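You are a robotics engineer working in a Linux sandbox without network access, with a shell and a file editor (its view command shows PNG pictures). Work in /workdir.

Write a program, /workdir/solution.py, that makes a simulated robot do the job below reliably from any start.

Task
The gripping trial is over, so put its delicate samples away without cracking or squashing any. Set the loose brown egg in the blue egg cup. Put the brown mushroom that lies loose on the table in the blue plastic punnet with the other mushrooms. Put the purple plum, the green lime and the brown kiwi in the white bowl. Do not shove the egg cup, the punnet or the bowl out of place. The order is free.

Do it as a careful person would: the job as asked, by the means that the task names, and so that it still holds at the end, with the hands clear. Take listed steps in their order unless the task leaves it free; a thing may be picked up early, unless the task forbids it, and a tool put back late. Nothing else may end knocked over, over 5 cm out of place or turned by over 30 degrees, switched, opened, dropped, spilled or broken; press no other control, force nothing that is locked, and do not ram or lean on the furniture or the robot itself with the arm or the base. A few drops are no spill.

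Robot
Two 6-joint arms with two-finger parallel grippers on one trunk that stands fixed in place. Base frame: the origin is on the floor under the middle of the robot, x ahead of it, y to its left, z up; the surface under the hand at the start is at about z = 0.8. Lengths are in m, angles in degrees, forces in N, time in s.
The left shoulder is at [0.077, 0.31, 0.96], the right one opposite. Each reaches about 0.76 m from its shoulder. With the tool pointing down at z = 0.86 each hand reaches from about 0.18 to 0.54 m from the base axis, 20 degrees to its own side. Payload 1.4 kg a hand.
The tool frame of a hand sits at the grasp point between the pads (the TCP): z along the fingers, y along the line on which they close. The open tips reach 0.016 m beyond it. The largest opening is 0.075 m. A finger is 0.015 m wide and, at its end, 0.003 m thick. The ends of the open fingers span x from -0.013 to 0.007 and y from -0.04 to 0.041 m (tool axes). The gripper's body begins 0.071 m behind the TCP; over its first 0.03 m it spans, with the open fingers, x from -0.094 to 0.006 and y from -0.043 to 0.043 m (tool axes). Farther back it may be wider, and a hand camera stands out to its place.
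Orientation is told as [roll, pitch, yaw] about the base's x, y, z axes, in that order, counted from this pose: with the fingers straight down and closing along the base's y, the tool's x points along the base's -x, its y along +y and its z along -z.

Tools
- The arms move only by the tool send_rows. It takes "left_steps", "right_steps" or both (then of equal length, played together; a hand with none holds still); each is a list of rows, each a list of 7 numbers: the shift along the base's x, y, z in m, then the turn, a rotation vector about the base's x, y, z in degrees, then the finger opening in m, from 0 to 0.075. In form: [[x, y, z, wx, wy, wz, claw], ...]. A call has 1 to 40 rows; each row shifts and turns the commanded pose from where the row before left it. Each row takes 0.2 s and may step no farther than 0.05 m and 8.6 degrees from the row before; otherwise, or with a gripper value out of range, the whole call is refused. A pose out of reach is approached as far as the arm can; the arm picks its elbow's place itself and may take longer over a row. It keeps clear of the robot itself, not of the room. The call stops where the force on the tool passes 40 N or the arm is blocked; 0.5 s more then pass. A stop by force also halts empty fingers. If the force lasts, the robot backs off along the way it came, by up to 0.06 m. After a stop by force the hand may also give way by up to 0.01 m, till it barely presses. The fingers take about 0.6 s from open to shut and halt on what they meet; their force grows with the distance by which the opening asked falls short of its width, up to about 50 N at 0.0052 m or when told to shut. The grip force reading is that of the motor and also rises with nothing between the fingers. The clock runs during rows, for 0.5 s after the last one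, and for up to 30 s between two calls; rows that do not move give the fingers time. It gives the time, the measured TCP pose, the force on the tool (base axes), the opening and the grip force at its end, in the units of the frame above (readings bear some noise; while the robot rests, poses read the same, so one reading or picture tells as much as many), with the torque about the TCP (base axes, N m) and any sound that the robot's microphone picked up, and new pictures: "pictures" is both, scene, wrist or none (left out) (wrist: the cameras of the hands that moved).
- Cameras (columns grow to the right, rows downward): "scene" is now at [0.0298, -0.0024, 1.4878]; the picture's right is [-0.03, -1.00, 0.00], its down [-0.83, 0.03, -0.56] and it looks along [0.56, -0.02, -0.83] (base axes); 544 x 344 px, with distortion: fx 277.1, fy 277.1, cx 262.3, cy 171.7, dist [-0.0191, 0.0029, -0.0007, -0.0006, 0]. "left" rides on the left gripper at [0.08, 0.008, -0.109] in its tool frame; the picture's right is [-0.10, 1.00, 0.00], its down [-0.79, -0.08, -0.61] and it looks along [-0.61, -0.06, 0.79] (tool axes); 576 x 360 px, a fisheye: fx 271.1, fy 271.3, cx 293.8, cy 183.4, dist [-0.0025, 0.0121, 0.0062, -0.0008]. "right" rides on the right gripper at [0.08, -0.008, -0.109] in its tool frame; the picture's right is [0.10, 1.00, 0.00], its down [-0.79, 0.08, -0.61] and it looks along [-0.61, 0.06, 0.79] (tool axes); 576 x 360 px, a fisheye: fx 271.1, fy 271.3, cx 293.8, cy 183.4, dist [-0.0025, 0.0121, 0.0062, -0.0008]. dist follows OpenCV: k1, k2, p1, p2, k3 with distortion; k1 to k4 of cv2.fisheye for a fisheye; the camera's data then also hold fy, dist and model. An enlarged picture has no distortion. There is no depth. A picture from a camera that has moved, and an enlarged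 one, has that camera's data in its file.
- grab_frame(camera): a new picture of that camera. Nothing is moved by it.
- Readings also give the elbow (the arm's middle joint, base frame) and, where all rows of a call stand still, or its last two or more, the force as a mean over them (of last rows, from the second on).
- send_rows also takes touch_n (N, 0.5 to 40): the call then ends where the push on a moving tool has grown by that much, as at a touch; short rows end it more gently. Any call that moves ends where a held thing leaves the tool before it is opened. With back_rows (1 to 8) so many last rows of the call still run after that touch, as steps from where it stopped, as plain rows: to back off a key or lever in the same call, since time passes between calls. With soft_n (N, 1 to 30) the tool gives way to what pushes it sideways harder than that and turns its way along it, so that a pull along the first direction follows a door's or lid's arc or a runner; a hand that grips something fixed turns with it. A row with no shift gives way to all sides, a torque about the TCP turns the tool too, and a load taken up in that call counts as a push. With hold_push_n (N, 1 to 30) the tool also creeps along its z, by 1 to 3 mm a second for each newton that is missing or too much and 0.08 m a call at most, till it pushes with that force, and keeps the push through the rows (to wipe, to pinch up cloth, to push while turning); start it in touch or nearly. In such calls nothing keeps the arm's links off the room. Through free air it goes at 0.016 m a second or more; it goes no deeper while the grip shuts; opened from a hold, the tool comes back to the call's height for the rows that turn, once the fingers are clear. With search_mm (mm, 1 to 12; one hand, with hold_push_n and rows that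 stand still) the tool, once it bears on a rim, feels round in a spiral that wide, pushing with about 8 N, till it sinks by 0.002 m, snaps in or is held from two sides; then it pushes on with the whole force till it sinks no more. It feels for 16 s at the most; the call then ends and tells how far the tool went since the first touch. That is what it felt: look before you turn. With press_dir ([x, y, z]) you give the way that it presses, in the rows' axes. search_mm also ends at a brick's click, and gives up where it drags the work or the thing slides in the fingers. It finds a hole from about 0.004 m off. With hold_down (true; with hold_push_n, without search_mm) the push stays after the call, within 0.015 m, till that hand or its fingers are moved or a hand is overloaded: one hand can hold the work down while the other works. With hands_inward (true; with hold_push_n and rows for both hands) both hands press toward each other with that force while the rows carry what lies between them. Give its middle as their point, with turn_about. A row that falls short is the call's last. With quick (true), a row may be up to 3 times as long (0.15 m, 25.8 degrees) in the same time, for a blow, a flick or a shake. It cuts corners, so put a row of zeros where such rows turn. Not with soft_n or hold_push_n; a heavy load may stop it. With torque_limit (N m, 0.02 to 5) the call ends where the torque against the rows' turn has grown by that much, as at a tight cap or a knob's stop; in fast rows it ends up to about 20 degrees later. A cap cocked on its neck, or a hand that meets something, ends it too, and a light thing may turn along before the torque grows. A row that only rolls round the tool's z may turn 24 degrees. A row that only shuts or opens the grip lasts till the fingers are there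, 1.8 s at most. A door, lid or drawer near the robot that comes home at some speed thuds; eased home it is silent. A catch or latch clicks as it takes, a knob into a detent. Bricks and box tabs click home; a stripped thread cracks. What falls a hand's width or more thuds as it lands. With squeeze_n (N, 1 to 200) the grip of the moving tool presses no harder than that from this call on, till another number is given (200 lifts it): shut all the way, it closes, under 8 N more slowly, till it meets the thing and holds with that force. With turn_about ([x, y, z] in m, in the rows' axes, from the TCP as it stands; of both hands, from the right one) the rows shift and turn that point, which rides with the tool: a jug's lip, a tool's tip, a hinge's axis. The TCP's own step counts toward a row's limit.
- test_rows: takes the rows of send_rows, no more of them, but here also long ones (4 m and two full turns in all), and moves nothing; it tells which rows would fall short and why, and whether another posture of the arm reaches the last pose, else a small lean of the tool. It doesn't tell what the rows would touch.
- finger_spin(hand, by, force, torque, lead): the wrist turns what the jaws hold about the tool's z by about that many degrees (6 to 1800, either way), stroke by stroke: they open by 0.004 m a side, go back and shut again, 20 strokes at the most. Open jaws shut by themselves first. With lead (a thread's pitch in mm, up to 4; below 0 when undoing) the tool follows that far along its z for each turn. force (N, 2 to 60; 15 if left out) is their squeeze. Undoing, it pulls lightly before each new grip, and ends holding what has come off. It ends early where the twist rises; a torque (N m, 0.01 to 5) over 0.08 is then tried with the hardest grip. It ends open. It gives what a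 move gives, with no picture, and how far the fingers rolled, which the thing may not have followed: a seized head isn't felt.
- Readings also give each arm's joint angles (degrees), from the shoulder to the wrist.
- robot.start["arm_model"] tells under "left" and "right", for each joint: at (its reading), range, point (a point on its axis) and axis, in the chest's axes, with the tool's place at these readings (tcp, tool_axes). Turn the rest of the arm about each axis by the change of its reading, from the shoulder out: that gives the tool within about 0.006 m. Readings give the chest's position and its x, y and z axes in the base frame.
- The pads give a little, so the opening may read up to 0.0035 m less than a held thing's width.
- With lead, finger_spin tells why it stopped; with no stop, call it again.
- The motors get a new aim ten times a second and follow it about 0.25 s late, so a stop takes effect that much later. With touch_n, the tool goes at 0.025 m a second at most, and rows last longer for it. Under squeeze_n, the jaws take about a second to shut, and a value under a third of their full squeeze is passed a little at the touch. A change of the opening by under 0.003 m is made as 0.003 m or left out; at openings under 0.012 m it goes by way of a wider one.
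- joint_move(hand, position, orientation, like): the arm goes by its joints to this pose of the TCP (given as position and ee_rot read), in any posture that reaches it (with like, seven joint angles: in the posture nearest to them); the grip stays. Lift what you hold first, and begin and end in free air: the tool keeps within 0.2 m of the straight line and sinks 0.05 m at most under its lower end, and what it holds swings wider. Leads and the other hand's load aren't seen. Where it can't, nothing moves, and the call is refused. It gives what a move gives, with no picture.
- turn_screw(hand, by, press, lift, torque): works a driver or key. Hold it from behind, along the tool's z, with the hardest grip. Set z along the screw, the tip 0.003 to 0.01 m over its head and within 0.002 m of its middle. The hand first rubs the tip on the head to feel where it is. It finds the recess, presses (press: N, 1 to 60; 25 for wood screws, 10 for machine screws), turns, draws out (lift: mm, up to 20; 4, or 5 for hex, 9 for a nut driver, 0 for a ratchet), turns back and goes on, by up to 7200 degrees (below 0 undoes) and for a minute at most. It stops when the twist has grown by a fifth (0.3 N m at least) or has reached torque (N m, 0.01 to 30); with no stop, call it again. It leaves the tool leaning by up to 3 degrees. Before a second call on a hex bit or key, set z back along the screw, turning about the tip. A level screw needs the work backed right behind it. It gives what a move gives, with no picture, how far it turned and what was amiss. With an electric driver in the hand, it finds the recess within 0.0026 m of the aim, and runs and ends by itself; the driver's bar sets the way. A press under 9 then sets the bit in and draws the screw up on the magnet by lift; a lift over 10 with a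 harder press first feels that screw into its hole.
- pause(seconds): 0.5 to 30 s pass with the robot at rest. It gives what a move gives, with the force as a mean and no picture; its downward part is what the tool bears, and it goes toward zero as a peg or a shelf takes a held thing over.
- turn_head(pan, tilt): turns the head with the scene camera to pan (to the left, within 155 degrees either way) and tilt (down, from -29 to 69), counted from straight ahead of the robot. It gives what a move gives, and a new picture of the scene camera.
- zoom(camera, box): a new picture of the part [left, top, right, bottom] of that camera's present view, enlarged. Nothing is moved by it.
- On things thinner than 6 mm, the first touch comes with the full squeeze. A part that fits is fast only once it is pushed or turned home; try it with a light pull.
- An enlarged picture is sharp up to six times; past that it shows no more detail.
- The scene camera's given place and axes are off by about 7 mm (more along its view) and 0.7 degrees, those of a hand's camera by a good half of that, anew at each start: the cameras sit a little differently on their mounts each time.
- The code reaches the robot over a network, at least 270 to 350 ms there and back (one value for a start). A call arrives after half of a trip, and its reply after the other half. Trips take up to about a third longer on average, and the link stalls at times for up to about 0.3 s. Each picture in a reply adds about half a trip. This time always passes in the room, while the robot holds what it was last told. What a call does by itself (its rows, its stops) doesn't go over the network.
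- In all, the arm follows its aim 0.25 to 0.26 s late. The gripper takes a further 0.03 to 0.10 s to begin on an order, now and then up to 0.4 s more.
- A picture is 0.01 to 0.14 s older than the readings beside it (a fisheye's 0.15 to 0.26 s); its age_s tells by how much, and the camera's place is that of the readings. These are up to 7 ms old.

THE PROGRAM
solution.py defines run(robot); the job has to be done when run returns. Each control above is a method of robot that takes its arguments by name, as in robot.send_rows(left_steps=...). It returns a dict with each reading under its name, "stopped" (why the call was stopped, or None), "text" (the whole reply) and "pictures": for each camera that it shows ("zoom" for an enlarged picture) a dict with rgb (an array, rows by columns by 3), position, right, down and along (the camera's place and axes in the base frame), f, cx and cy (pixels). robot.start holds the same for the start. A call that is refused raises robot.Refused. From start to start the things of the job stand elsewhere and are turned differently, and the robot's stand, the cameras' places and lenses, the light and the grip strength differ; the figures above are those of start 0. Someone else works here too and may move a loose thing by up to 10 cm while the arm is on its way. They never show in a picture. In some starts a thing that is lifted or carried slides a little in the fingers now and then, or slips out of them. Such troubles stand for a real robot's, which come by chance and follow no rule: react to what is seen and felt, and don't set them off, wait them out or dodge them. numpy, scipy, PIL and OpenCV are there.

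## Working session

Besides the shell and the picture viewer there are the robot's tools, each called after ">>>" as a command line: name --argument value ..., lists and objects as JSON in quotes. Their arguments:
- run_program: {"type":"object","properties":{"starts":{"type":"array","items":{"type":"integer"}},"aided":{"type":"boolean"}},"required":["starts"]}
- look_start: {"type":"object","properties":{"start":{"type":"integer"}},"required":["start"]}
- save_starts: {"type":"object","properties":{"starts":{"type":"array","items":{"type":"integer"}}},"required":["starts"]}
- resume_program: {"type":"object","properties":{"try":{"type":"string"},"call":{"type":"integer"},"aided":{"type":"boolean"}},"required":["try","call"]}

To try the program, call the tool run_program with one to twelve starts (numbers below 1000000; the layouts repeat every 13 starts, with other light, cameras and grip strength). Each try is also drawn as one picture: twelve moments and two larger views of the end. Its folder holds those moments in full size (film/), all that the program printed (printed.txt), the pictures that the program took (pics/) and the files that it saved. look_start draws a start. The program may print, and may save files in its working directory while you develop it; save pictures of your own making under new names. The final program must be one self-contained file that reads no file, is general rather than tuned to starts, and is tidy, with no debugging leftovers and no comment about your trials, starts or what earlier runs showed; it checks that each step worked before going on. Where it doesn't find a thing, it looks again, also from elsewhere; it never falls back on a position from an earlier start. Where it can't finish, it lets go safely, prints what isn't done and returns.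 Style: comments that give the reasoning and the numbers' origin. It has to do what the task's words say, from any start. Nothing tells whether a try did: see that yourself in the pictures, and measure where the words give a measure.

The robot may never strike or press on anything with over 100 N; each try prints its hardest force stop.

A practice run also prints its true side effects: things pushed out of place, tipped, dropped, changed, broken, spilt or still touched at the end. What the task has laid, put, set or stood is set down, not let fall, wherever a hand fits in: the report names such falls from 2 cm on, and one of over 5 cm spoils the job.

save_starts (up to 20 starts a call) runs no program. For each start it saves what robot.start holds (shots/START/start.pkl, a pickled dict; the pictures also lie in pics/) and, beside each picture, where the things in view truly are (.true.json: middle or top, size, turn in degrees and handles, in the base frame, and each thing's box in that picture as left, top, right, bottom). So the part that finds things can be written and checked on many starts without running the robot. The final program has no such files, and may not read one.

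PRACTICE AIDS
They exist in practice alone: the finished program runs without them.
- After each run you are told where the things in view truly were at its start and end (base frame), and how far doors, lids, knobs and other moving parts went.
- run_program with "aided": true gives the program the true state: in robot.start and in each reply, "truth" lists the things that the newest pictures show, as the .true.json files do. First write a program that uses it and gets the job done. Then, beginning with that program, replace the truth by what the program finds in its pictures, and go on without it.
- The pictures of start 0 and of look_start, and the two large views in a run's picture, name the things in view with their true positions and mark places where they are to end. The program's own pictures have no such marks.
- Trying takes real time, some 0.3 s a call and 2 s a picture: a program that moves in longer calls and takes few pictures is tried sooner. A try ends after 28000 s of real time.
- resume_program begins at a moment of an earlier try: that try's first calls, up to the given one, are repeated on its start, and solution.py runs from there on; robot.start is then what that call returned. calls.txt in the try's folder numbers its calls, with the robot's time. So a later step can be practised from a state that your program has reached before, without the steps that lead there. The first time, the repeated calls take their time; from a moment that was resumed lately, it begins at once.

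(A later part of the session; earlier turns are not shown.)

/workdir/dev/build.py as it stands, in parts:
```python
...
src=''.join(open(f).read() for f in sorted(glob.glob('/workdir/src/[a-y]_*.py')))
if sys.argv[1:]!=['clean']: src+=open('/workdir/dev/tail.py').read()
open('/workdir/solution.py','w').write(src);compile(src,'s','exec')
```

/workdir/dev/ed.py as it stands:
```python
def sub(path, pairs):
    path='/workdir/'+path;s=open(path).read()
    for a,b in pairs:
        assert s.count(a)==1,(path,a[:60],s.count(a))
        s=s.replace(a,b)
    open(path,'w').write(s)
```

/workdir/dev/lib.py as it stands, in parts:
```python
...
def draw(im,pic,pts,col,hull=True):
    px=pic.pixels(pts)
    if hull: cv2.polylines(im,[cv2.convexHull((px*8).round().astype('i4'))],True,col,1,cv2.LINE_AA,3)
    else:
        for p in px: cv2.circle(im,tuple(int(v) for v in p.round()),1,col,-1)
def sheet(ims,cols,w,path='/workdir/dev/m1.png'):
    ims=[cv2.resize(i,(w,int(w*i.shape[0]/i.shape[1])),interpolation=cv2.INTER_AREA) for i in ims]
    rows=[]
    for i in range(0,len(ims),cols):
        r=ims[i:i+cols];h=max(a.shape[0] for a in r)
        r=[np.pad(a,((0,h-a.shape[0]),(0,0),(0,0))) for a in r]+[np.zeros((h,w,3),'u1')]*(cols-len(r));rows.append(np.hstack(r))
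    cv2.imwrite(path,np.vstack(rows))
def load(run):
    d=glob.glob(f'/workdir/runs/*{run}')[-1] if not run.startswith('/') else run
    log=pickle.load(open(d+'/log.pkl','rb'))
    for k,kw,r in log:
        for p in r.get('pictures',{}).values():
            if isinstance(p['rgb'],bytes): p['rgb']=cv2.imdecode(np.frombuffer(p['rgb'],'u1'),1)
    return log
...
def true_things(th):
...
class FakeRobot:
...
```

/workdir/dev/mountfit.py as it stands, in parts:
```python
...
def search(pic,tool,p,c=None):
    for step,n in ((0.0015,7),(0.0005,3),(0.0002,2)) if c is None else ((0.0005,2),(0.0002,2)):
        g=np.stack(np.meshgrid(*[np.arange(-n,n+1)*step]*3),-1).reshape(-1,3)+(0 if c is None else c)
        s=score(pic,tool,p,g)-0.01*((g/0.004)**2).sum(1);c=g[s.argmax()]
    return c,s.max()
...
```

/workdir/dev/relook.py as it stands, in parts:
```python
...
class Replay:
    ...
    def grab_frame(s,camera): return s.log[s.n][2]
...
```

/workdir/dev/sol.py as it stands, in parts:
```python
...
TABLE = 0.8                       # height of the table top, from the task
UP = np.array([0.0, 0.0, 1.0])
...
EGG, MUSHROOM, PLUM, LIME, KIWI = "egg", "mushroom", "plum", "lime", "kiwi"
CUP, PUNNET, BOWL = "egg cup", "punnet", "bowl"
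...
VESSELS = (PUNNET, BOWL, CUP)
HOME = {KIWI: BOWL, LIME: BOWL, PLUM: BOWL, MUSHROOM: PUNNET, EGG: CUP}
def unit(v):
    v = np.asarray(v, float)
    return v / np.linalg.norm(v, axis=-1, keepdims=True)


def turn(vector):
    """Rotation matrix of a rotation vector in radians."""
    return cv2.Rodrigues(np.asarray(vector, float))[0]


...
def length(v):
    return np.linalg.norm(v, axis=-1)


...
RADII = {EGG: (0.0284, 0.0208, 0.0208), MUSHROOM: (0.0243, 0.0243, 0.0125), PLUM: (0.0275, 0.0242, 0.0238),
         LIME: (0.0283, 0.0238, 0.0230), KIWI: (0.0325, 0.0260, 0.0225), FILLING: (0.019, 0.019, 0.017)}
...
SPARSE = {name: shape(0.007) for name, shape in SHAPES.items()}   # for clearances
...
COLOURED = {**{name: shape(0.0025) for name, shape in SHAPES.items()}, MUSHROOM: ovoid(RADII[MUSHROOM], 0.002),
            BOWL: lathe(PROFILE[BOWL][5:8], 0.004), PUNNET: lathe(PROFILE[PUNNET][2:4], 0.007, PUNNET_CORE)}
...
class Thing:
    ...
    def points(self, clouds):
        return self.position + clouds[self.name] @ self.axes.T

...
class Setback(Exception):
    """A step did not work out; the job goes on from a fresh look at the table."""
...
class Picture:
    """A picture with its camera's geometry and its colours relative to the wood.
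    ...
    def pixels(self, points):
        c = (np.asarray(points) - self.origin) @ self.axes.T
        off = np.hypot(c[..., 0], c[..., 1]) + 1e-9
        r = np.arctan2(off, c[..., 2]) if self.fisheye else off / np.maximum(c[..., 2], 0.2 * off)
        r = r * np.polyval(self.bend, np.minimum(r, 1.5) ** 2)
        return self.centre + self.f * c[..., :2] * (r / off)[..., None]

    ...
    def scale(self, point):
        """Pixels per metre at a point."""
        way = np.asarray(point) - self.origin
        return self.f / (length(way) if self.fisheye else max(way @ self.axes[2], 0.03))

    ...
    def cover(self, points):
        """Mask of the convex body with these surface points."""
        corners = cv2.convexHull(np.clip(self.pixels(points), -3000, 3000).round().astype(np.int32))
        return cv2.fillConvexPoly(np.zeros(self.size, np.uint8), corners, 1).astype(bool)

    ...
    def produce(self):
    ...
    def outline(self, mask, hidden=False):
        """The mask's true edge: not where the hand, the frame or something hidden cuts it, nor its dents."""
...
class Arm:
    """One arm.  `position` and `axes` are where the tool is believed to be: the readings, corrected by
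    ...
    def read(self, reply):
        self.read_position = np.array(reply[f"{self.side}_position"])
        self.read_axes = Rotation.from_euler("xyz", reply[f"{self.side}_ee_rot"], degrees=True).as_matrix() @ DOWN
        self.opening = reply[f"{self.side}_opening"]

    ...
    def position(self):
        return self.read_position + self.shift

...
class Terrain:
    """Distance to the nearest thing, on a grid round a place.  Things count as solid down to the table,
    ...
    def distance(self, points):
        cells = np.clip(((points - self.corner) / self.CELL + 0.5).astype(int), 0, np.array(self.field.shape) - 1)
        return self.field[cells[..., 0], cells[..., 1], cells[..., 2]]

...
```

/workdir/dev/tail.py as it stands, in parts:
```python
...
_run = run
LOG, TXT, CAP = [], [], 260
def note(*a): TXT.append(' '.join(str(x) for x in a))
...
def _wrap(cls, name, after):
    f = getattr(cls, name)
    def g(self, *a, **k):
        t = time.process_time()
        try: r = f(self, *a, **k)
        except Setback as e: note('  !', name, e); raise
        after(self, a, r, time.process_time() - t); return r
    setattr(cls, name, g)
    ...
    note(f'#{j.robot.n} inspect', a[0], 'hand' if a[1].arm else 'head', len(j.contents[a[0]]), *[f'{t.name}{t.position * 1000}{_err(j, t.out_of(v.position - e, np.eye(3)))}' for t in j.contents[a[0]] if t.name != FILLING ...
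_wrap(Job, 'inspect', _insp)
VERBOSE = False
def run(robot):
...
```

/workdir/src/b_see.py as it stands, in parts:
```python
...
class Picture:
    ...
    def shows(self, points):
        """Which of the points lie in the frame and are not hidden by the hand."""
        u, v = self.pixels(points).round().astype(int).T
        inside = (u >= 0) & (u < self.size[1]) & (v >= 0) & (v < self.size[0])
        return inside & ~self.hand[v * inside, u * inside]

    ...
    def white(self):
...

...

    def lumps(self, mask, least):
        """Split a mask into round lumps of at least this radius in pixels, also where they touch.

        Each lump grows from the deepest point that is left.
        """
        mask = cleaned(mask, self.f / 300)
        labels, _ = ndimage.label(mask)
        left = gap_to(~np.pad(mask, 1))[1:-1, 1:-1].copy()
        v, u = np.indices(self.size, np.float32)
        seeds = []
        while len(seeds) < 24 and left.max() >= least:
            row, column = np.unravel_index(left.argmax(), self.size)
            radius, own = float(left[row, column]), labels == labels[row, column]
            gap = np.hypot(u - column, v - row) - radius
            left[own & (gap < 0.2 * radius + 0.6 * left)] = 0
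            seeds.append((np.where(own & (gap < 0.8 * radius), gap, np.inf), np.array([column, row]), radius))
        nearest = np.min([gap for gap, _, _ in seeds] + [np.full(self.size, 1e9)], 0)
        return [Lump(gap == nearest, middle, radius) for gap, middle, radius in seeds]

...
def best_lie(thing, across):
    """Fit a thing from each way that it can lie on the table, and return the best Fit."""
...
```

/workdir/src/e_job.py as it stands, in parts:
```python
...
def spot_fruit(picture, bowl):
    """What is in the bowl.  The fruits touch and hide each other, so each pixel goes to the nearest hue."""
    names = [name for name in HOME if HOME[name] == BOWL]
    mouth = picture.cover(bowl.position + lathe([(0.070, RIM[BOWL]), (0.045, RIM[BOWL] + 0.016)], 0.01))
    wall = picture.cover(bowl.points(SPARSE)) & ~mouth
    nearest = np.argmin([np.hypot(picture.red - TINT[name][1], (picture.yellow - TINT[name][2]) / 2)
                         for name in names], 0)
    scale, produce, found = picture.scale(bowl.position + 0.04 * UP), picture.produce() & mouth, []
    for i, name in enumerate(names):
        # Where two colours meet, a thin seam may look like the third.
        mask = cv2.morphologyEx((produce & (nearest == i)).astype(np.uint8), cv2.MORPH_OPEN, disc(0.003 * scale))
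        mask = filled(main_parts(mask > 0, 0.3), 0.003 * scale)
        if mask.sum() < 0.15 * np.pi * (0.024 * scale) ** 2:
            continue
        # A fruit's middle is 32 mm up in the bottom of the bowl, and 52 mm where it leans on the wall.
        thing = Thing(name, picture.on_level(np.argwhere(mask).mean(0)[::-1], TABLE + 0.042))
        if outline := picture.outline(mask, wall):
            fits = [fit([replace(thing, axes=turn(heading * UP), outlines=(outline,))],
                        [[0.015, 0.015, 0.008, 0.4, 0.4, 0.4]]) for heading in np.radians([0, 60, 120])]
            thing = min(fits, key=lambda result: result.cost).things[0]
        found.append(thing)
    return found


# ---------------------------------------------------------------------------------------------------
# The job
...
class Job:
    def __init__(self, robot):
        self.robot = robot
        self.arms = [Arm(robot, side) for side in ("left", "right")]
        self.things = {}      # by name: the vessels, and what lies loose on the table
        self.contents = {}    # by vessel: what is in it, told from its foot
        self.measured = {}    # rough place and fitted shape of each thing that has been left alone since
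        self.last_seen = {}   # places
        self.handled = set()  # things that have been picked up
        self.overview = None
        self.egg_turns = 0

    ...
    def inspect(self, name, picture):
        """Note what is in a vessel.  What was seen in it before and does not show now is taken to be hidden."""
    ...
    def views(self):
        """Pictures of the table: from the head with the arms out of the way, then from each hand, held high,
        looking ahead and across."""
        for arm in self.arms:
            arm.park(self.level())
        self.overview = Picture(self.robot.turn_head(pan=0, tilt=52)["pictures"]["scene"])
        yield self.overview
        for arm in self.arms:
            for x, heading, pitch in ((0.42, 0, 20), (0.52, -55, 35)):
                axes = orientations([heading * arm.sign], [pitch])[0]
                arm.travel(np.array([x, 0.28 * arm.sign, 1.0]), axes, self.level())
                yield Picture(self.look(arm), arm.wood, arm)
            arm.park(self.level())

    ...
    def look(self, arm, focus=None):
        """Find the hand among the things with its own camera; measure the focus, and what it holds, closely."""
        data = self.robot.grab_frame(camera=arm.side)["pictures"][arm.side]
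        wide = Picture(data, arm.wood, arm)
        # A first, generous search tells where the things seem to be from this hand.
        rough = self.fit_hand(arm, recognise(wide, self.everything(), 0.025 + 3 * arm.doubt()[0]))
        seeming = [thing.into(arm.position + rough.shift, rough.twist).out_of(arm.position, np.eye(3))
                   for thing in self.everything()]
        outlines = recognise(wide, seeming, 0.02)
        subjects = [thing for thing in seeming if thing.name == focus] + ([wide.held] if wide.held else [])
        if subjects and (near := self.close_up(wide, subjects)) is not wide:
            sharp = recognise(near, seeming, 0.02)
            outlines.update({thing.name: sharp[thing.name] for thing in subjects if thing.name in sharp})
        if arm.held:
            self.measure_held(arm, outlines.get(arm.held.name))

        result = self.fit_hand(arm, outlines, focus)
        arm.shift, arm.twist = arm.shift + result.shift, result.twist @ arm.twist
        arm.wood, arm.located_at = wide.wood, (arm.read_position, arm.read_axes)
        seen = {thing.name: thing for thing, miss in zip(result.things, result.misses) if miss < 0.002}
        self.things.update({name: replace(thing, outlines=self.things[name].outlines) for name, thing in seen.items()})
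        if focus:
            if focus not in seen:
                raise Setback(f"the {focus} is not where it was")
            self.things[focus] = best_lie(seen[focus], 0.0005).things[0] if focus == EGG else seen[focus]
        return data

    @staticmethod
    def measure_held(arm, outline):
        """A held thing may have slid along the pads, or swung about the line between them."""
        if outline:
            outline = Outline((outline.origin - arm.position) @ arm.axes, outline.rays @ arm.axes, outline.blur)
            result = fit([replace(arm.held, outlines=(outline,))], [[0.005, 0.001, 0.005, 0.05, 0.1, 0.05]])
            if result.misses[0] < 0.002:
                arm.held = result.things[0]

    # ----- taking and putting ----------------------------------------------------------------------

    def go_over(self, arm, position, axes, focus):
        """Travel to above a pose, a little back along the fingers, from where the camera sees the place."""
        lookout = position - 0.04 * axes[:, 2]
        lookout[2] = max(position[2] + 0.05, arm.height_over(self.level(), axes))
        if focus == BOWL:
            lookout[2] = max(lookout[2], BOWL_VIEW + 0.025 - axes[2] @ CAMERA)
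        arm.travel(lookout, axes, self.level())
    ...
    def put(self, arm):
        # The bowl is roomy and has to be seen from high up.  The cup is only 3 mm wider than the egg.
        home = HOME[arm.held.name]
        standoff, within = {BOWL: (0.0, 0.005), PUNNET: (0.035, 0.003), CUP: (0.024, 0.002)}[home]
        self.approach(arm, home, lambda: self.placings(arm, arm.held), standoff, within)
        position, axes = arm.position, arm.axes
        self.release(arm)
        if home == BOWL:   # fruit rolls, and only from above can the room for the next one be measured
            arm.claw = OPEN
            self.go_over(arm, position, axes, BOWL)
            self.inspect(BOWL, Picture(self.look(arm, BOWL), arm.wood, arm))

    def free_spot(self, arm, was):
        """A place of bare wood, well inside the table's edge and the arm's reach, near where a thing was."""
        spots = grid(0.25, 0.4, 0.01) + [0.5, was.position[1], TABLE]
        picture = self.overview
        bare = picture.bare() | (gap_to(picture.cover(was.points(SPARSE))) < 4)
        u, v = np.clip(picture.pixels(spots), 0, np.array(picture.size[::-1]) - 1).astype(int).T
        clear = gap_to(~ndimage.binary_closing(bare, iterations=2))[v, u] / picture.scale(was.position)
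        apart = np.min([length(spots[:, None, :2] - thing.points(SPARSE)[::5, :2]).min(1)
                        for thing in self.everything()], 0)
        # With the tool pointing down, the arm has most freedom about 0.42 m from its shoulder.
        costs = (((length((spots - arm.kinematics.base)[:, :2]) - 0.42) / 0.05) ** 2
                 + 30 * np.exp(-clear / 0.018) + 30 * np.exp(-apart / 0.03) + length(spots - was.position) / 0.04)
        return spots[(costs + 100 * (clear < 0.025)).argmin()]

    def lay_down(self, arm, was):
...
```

View /workdir/dev/m1.png

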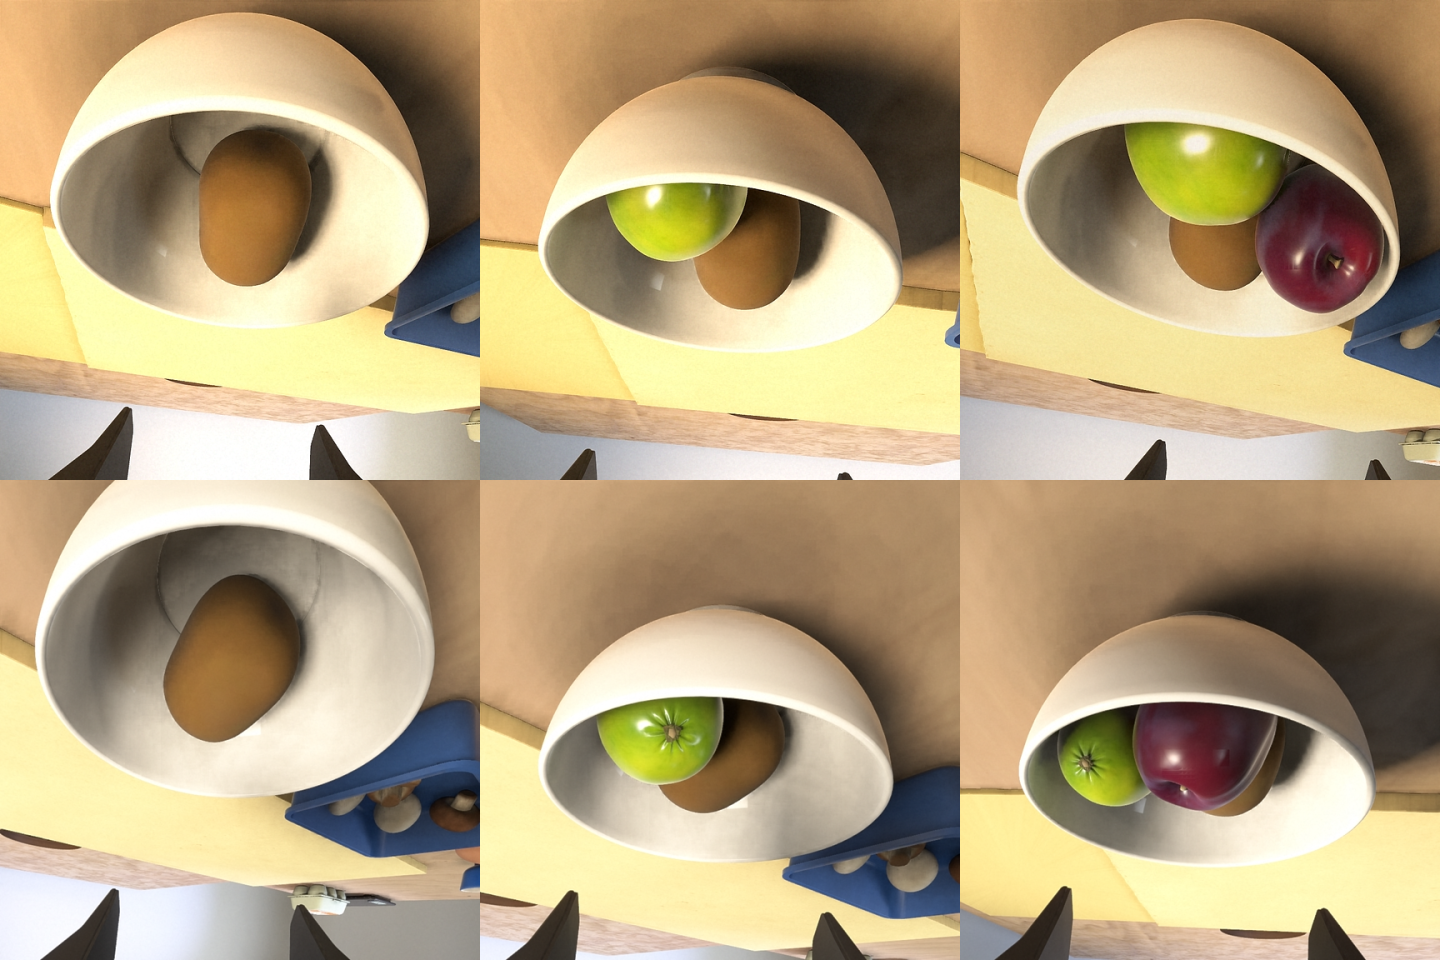

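```bash
cd /workdir/dev; cat > v3.py <<'EOF'
from lib import *
import re,sol
ims=[];E=[]
def vec(s): return np.array([float(x) for x in s.split()])
_o=Picture.outline;O=[]
def o(s,*a):
    r=_o(s,*a);O.append(r);return r
Picture.outline=o
for run in sys.argv[1:]:
    log=load(run);d=glob.glob(f'/workdir/runs/*{run}')[-1]
    arms={h:Arm(FakeRobot(log),h) for h in('left','right')}
    L=[l for l in open(d+'/notes.txt') if '  fit' not in l]
    for i,l in enumerate(L):
        if 'inspect bowl hand' not in l: continue
        n=int(l[1:].split()[0]);m=re.search(r'look (\w+) bowl.*shift\[(.*?)\] twist\[(.*?)\].*err\[(.*?)\]',L[i-1])
        arm=arms[m[1]];W={}
        for k,kw,r in log[:n+1]:
            if 'left_position' in r: arm.read(r)
            W.update(true_things(r.get('truth') or []))
        arm.shift=vec(m[2])/1000;arm.twist=turn(np.radians(vec(m[3])));e=vec(m[4])/1000
        bowl=Thing(BOWL,W[BOWL].position+e);data=list(log[n][2]['pictures'].values())[0]
        p=Picture(data,arm.wood,arm);O.clear();f=spot_fruit(p,bowl);im=data['rgb'][...,::-1].copy()
        print(run,n,*[f'{t.name}{(t.position-e-W[t.name].position)*1000}' for t in f]);E+=[length(t.position-e-W[t.name].position)*1000 for t in f]
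        for t in f: draw(im,p,t.points(COLOURED),(0,255,0))
        draw(im,p,bowl.points(COLOURED),(255,0,0))
        for x in O:
            if x: draw(im,p,p.origin+x.rays,(0,0,255),False)
        ims.append(im)
print(np.mean(E),np.max(E));sheet(ims[-9:],3,400)
EOF
python - <<'EOF'
from ed import sub
sub('src/e_job.py',[
("""    wall = picture.cover(bowl.points(SPARSE)) & ~mouth
""","""    scale = picture.scale(bowl.position + 0.04 * UP)
    rim = bowl.points(COLOURED)
    near_rim = np.zeros(picture.size, np.uint8)
    for pixel in picture.pixels(rim[(rim - bowl.position) @ (picture.origin - bowl.position) > 0]):
        cv2.circle(near_rim, pixel.round().astype(int), round(0.005 * scale), 1, -1)
"""),
("scale, produce, found = picture.scale(bowl.position + 0.04 * UP), picture.produce() & mouth, []","produce, found = picture.produce() & mouth, []"),
("picture.outline(mask, wall)","picture.outline(mask, near_rim > 0)"),
("(rim - bowl.position) @ (picture.origin - bowl.position) > 0","(rim - bowl.position)[:, :2] @ (picture.origin - bowl.position)[:2] > 0"),
])
EOF
python v3.py 010_start1 010_start3
```

```text
010_start1 37 kiwi[-1.5  0.8  0.2]
010_start1 61 kiwi[-0.5 -0.7 -1.4] lime[14.2 -2.  -7.7]
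010_start1 85 kiwi[15.7 -0.2 -7.7] lime[11.5  5.  -9. ] plum[ 18.5  14.4 -11.7]
010_start3 37 kiwi[ 0.3  0.3 -0.8]
010_start3 64 kiwi[-3.1 -4.4  1.2] lime[14.2 11.2 -9.1]
010_start3 87 lime[ 37.  -16.2 -14.1] plum[ 23.1  -5.3 -10.1]
15.811651022215417 42.80039493071862
```

View /workdir/dev/m1.png

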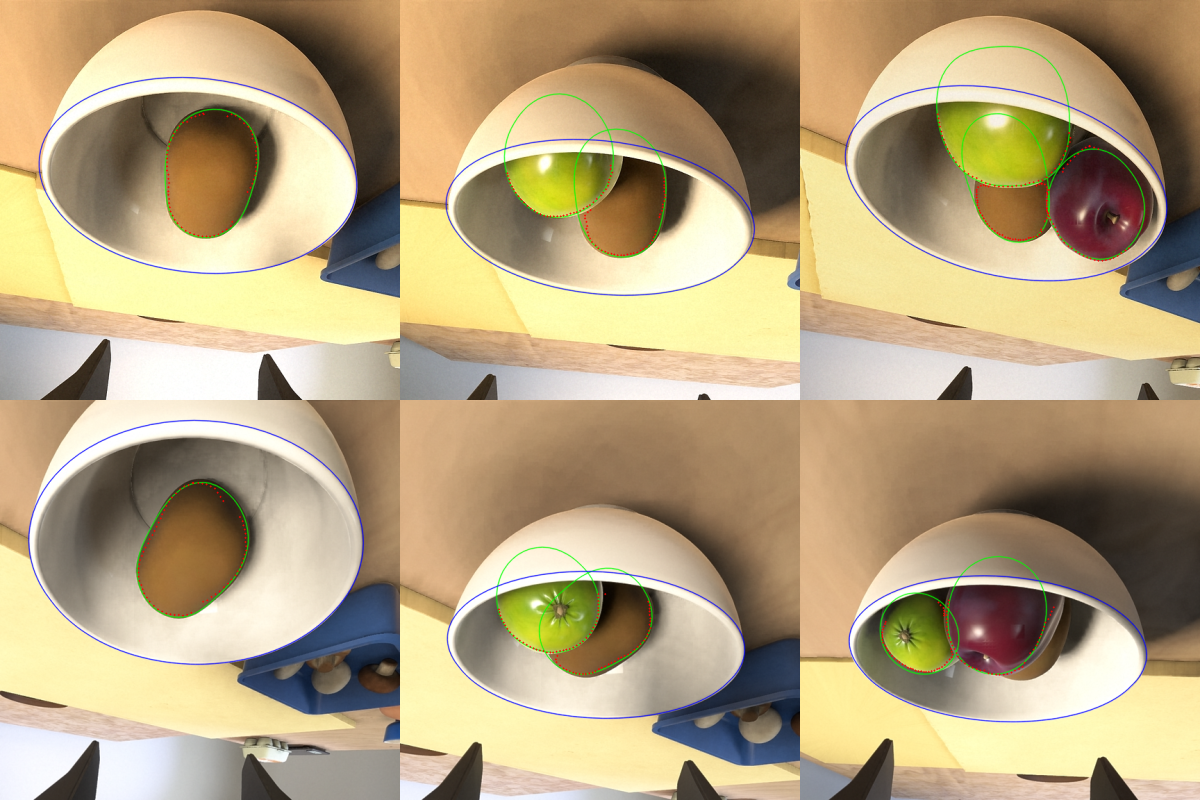

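```bash
cd /workdir/dev; python - <<'EOF'
from ed import sub
sub('src/e_job.py',[
("""        found.append(thing)
    return found


# ----""","""        # A glossy fruit mirrors the bowl at its edge, so it looks up to 10 % smaller and farther than it is.
        # It lies where on its line of sight it just touches the bowl or another fruit.
        nearer = np.arange(-0.005, 0.04, 0.001)
        places = thing.position + nearer[:, None] * unit(picture.origin - thing.position)
        gaps = Terrain([bowl, *found], bowl.position).distance(places) - RADII[name][2]
        costs = (gaps / 0.002) ** 2 + (nearer / 0.012 - (name != KIWI)) ** 2
        found.append(replace(thing, position=places[costs.argmin()]))
    return found


# ----"""),
])
EOF
python v3.py 010_start1 010_start3
```

```text
010_start1 37 kiwi[ 0.8  1.6 -1.4]
010_start1 61 kiwi[-0.5 -0.7 -1.4] lime[ 3.3 -1.2 -0.6]
010_start1 85 kiwi[ 5.7 -4.7 -0.7] lime[ 1.5  0.8 -0.3] plum[ 9.1  6.8 -4.6]
010_start3 37 kiwi[ 0.3  0.3 -0.8]
010_start3 64 kiwi[-1.2 -2.7 -0.4] lime[1.7 2.8 0.9]
010_start3 87 lime[ 6.1 -6.9  3.9] plum[ 8.  -4.  -0.4]
5.0004557147511814 12.240733218437038
```

```bash
cd /workdir/dev; cat > v4.py <<'EOF'
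from lib import *
log=load('010_start3')
n=[i for i,(k,kw,r) in enumerate(log) if k=='turn_head'][0]
d=log[n][2]['pictures']['scene'];p=Picture(d);im=cv2.resize(d['rgb'][...,::-1].copy(),None,fx=2,fy=2)
for x in (.2,.3,.4,.8):
    for y in np.arange(-.9,.91,.1):
        u=p.pixels([x,y,TABLE])*2;cv2.circle(im,u.astype(int),2,(0,255,0) if abs(y)>.01 else (0,0,255),-1)
cv2.imwrite('m1.png',im)
EOF
python v4.py
```

```text
(no output)
```

View /workdir/dev/m1.png

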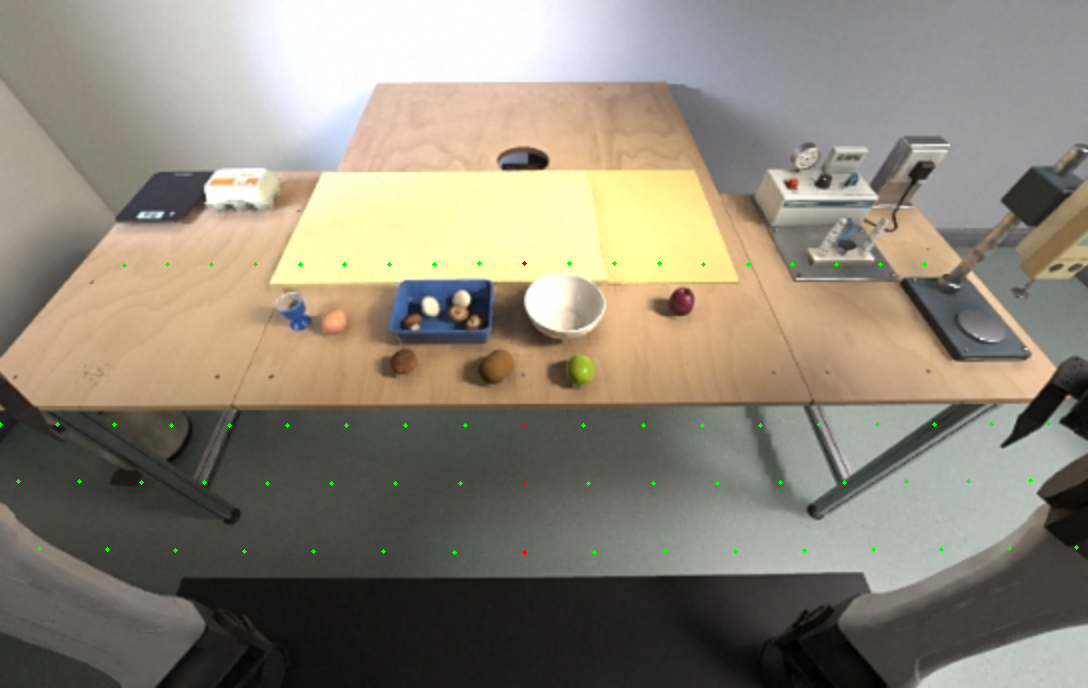

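```bash
cd /workdir/dev; cat > mv.py <<'EOF'
from lib import *
for run in sys.argv[1:]:
    log=load(run);W={};tool={}
    for n,(k,kw,r) in enumerate(log):
        for h in('left','right'):
            if h+'_position' in r: tool[h]=np.array(r[h+'_position'])
        T=true_things([t for t in r.get('truth') or [] if t['centre'][0]<.95])
        for m,t in T.items():
            if m in W and length(t.position-W[m][1])>.004 and (m in VESSELS or (t.position[2]<.83 and W[m][1][2]<.83)): print(run,m,'moved between',W[m][0],n,W[m][1]*1000,t.position*1000,'tools',tool['left']*1000,tool['right']*1000)
            W[m]=n,t.position
EOF
python mv.py 010_start3 010_start1; grep -A1 "  fit" ../runs/010_start3/notes.txt | cut -c1-110 | sed -n '38,60p'
```

```text
010_start3 egg cup moved between 114 115 [639. 443. 800.] [616. 532. 800.] tools [595.  365.2 917.6] [ 257.7 -617.5  983.3]
010_start3 egg moved between 141 142 [520. 352. 827.] [519. 342. 822.] tools [516.2 363.  826.7] [ 257.3 -617.5  984.1]
010_start3 egg moved between 142 143 [519. 342. 822.] [518. 348. 819.] tools [517.5 364.4 908.9] [ 257.3 -617.4  984.1]
--
        fit punne:34/0.1/3 bowl:35/0.2/1 egg c:42/1.3/1 egg:78/0.3/2
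#102 t=188 look left punnet cpu0.3 at[579.4 163.5 908.6][-0. 27.  0.] shift[-7.7  9.2 -7.8] twist[-1.5  3.2  0
        fit punne:29/0.0/1 egg:64/0.3/1
#104 t=191 look left punnet cpu0.2 at[595.9 159.5 859.8][ 1. 28.  1.] shift[-6.9  9.9 -9.3] twist[-1.2  3.   0
--
        fit punne:58/0.1/1 bowl:23/0.0/0 egg:74/0.1/3
#117 t=215 look left egg cpu0.5 at[583.7 367.7 909.5][-15.  38.  -1.] shift[-11.3   2.5  -8.1] twist[-3.3  1.3
        fit punne:28/0.0/0 egg:60/0.1/8
#120 t=219 look left egg cpu0.6 at[609.9 382.2 860.9][-5. 35.  7.] shift[-11.6   7.9  -8.1] twist[-3.1  1.3  0
        fit punne:30/0.0/0 egg:57/0.2/3
#124 t=225 look left egg cpu0.6 at[607.1 360.9 861.7][-0. 35. -0.] shift[-11.1   5.9  -7.2] twist[-2.9  1.1  0
--
        fit punne:34/0.0/0
  ! look the egg cup is not where it was
--
        fit punne:51/0.0/0 bowl:21/0.0/0
#136 t=268 look left None cpu0.2 at[500.8 380.9 904.3][-71.  35.  -1.] shift[-8.4 -0.4 -3.7] twist[-4.8  0.4  
        fit punne:45/0.1/1
#139 t=272 look left None cpu0.2 at[507.6 361.7 855.7][-73.  35.   1.] shift[-9.2 -0.3 -3.4] twist[-4.7 -0.1  
--
        fit egg:80/0.1/1
#150 t=295 look left egg cpu0.4 at[501.2 369.5 907.9][ 99. -15.   1.] shift[-11.7   5.6  -0.3] twist[-4.9  0.2
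```

```bash
cd /workdir/dev; python - <<'EOF'
from ed import sub
sub('src/b_see.py',[
("""    def lumps(self, mask, least):
""","""    def vacancy(self, thing):
        \"\"\"The share of a thing, less a margin of 8 mm, in whose place the wood or the yellow mat shows.\"\"\"
        points = thing.points(COLOURED)
        points = points - 0.008 * unit(points - points.mean(0))
        u, v = self.pixels(points[self.shows(points)]).round().astype(int).T
        ground = (self.yellow > -0.1) & (self.light > -1.2) & ~self.produce() & ~self.white()
        return ground[v, u].sum() / len(points)

    def lumps(self, mask, least):
"""),
])
sub('src/e_job.py',[
("""        self.overview = None
""","""        self.astray = []      # names of things that were missed at their place, in that order
        self.overview = None
"""),
("""            if focus not in seen:
                raise Setback(f"the {focus} is not where it was")
            self.things[focus] = best_lie(seen[focus], 0.0005).things[0] if focus == EGG else seen[focus]
        return data
""","""            if focus not in seen:
                self.miss(focus)
            self.things[focus] = best_lie(seen[focus], 0.0005).things[0] if focus == EGG else seen[focus]
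        picture = Picture(data, arm.wood, arm)
        if focus in HOME:
            self.check_neighbours(picture, focus, seen)
        return picture

    def miss(self, name):
        self.astray.append(name)
        raise Setback(f"the {name} is not where it was")

    def check_neighbours(self, picture, focus, seen):
        \"\"\"A neighbour that has been moved may now be in the hand's way.  The head sees what the hand does not.\"\"\"
        scene = Picture(self.robot.grab_frame(camera="scene")["pictures"]["scene"], self.overview.wood)
        for name, thing in self.things.items():
            # 0.1 m for the move, and 0.25 m for the hand and a vessel.  A doubt that keeps coming is false.
            if name not in seen and length(thing.position - self.things[focus].position) < 0.35:
                vacancy = max(picture.vacancy(thing), scene.vacancy(thing) - self.overview.vacancy(thing))
                if vacancy > 0.3 and self.astray.count(name) < 2:
                    self.miss(name)
"""),
("yield Picture(self.look(arm), arm.wood, arm)","yield self.look(arm)"),
("self.inspect(BOWL, Picture(self.look(arm, BOWL), arm.wood, arm))","self.inspect(BOWL, self.look(arm, BOWL))"),
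("""        return spots[(costs + 100 * (clear < 0.025)).argmin()]
""","""        if HOME[was.name] in self.astray[-1:]:   # it may now stand anywhere within 0.1 m of where it was
            costs += 20 * (length(spots[:, None] - self.things[HOME[was.name]].points(SPARSE)[::5]).min(1) < 0.14)
        return spots[(costs + 100 * (clear < 0.025)).argmin()]
"""),
])
sub('dev/tail.py',[
("_wrap(Job, 'inspect', _insp)","""_wrap(Job, 'inspect', _insp)
_wrap(Picture, 'vacancy', lambda p, a, r, dt: r > 0.1 and note('      vacancy', 'hand' if p.arm else 'head', a[0].name, round(r, 2)))"""),
("CAP = [], [], 260","CAP = [], [], 420"),
])
EOF
python build.py
```

```text
(no output)
```

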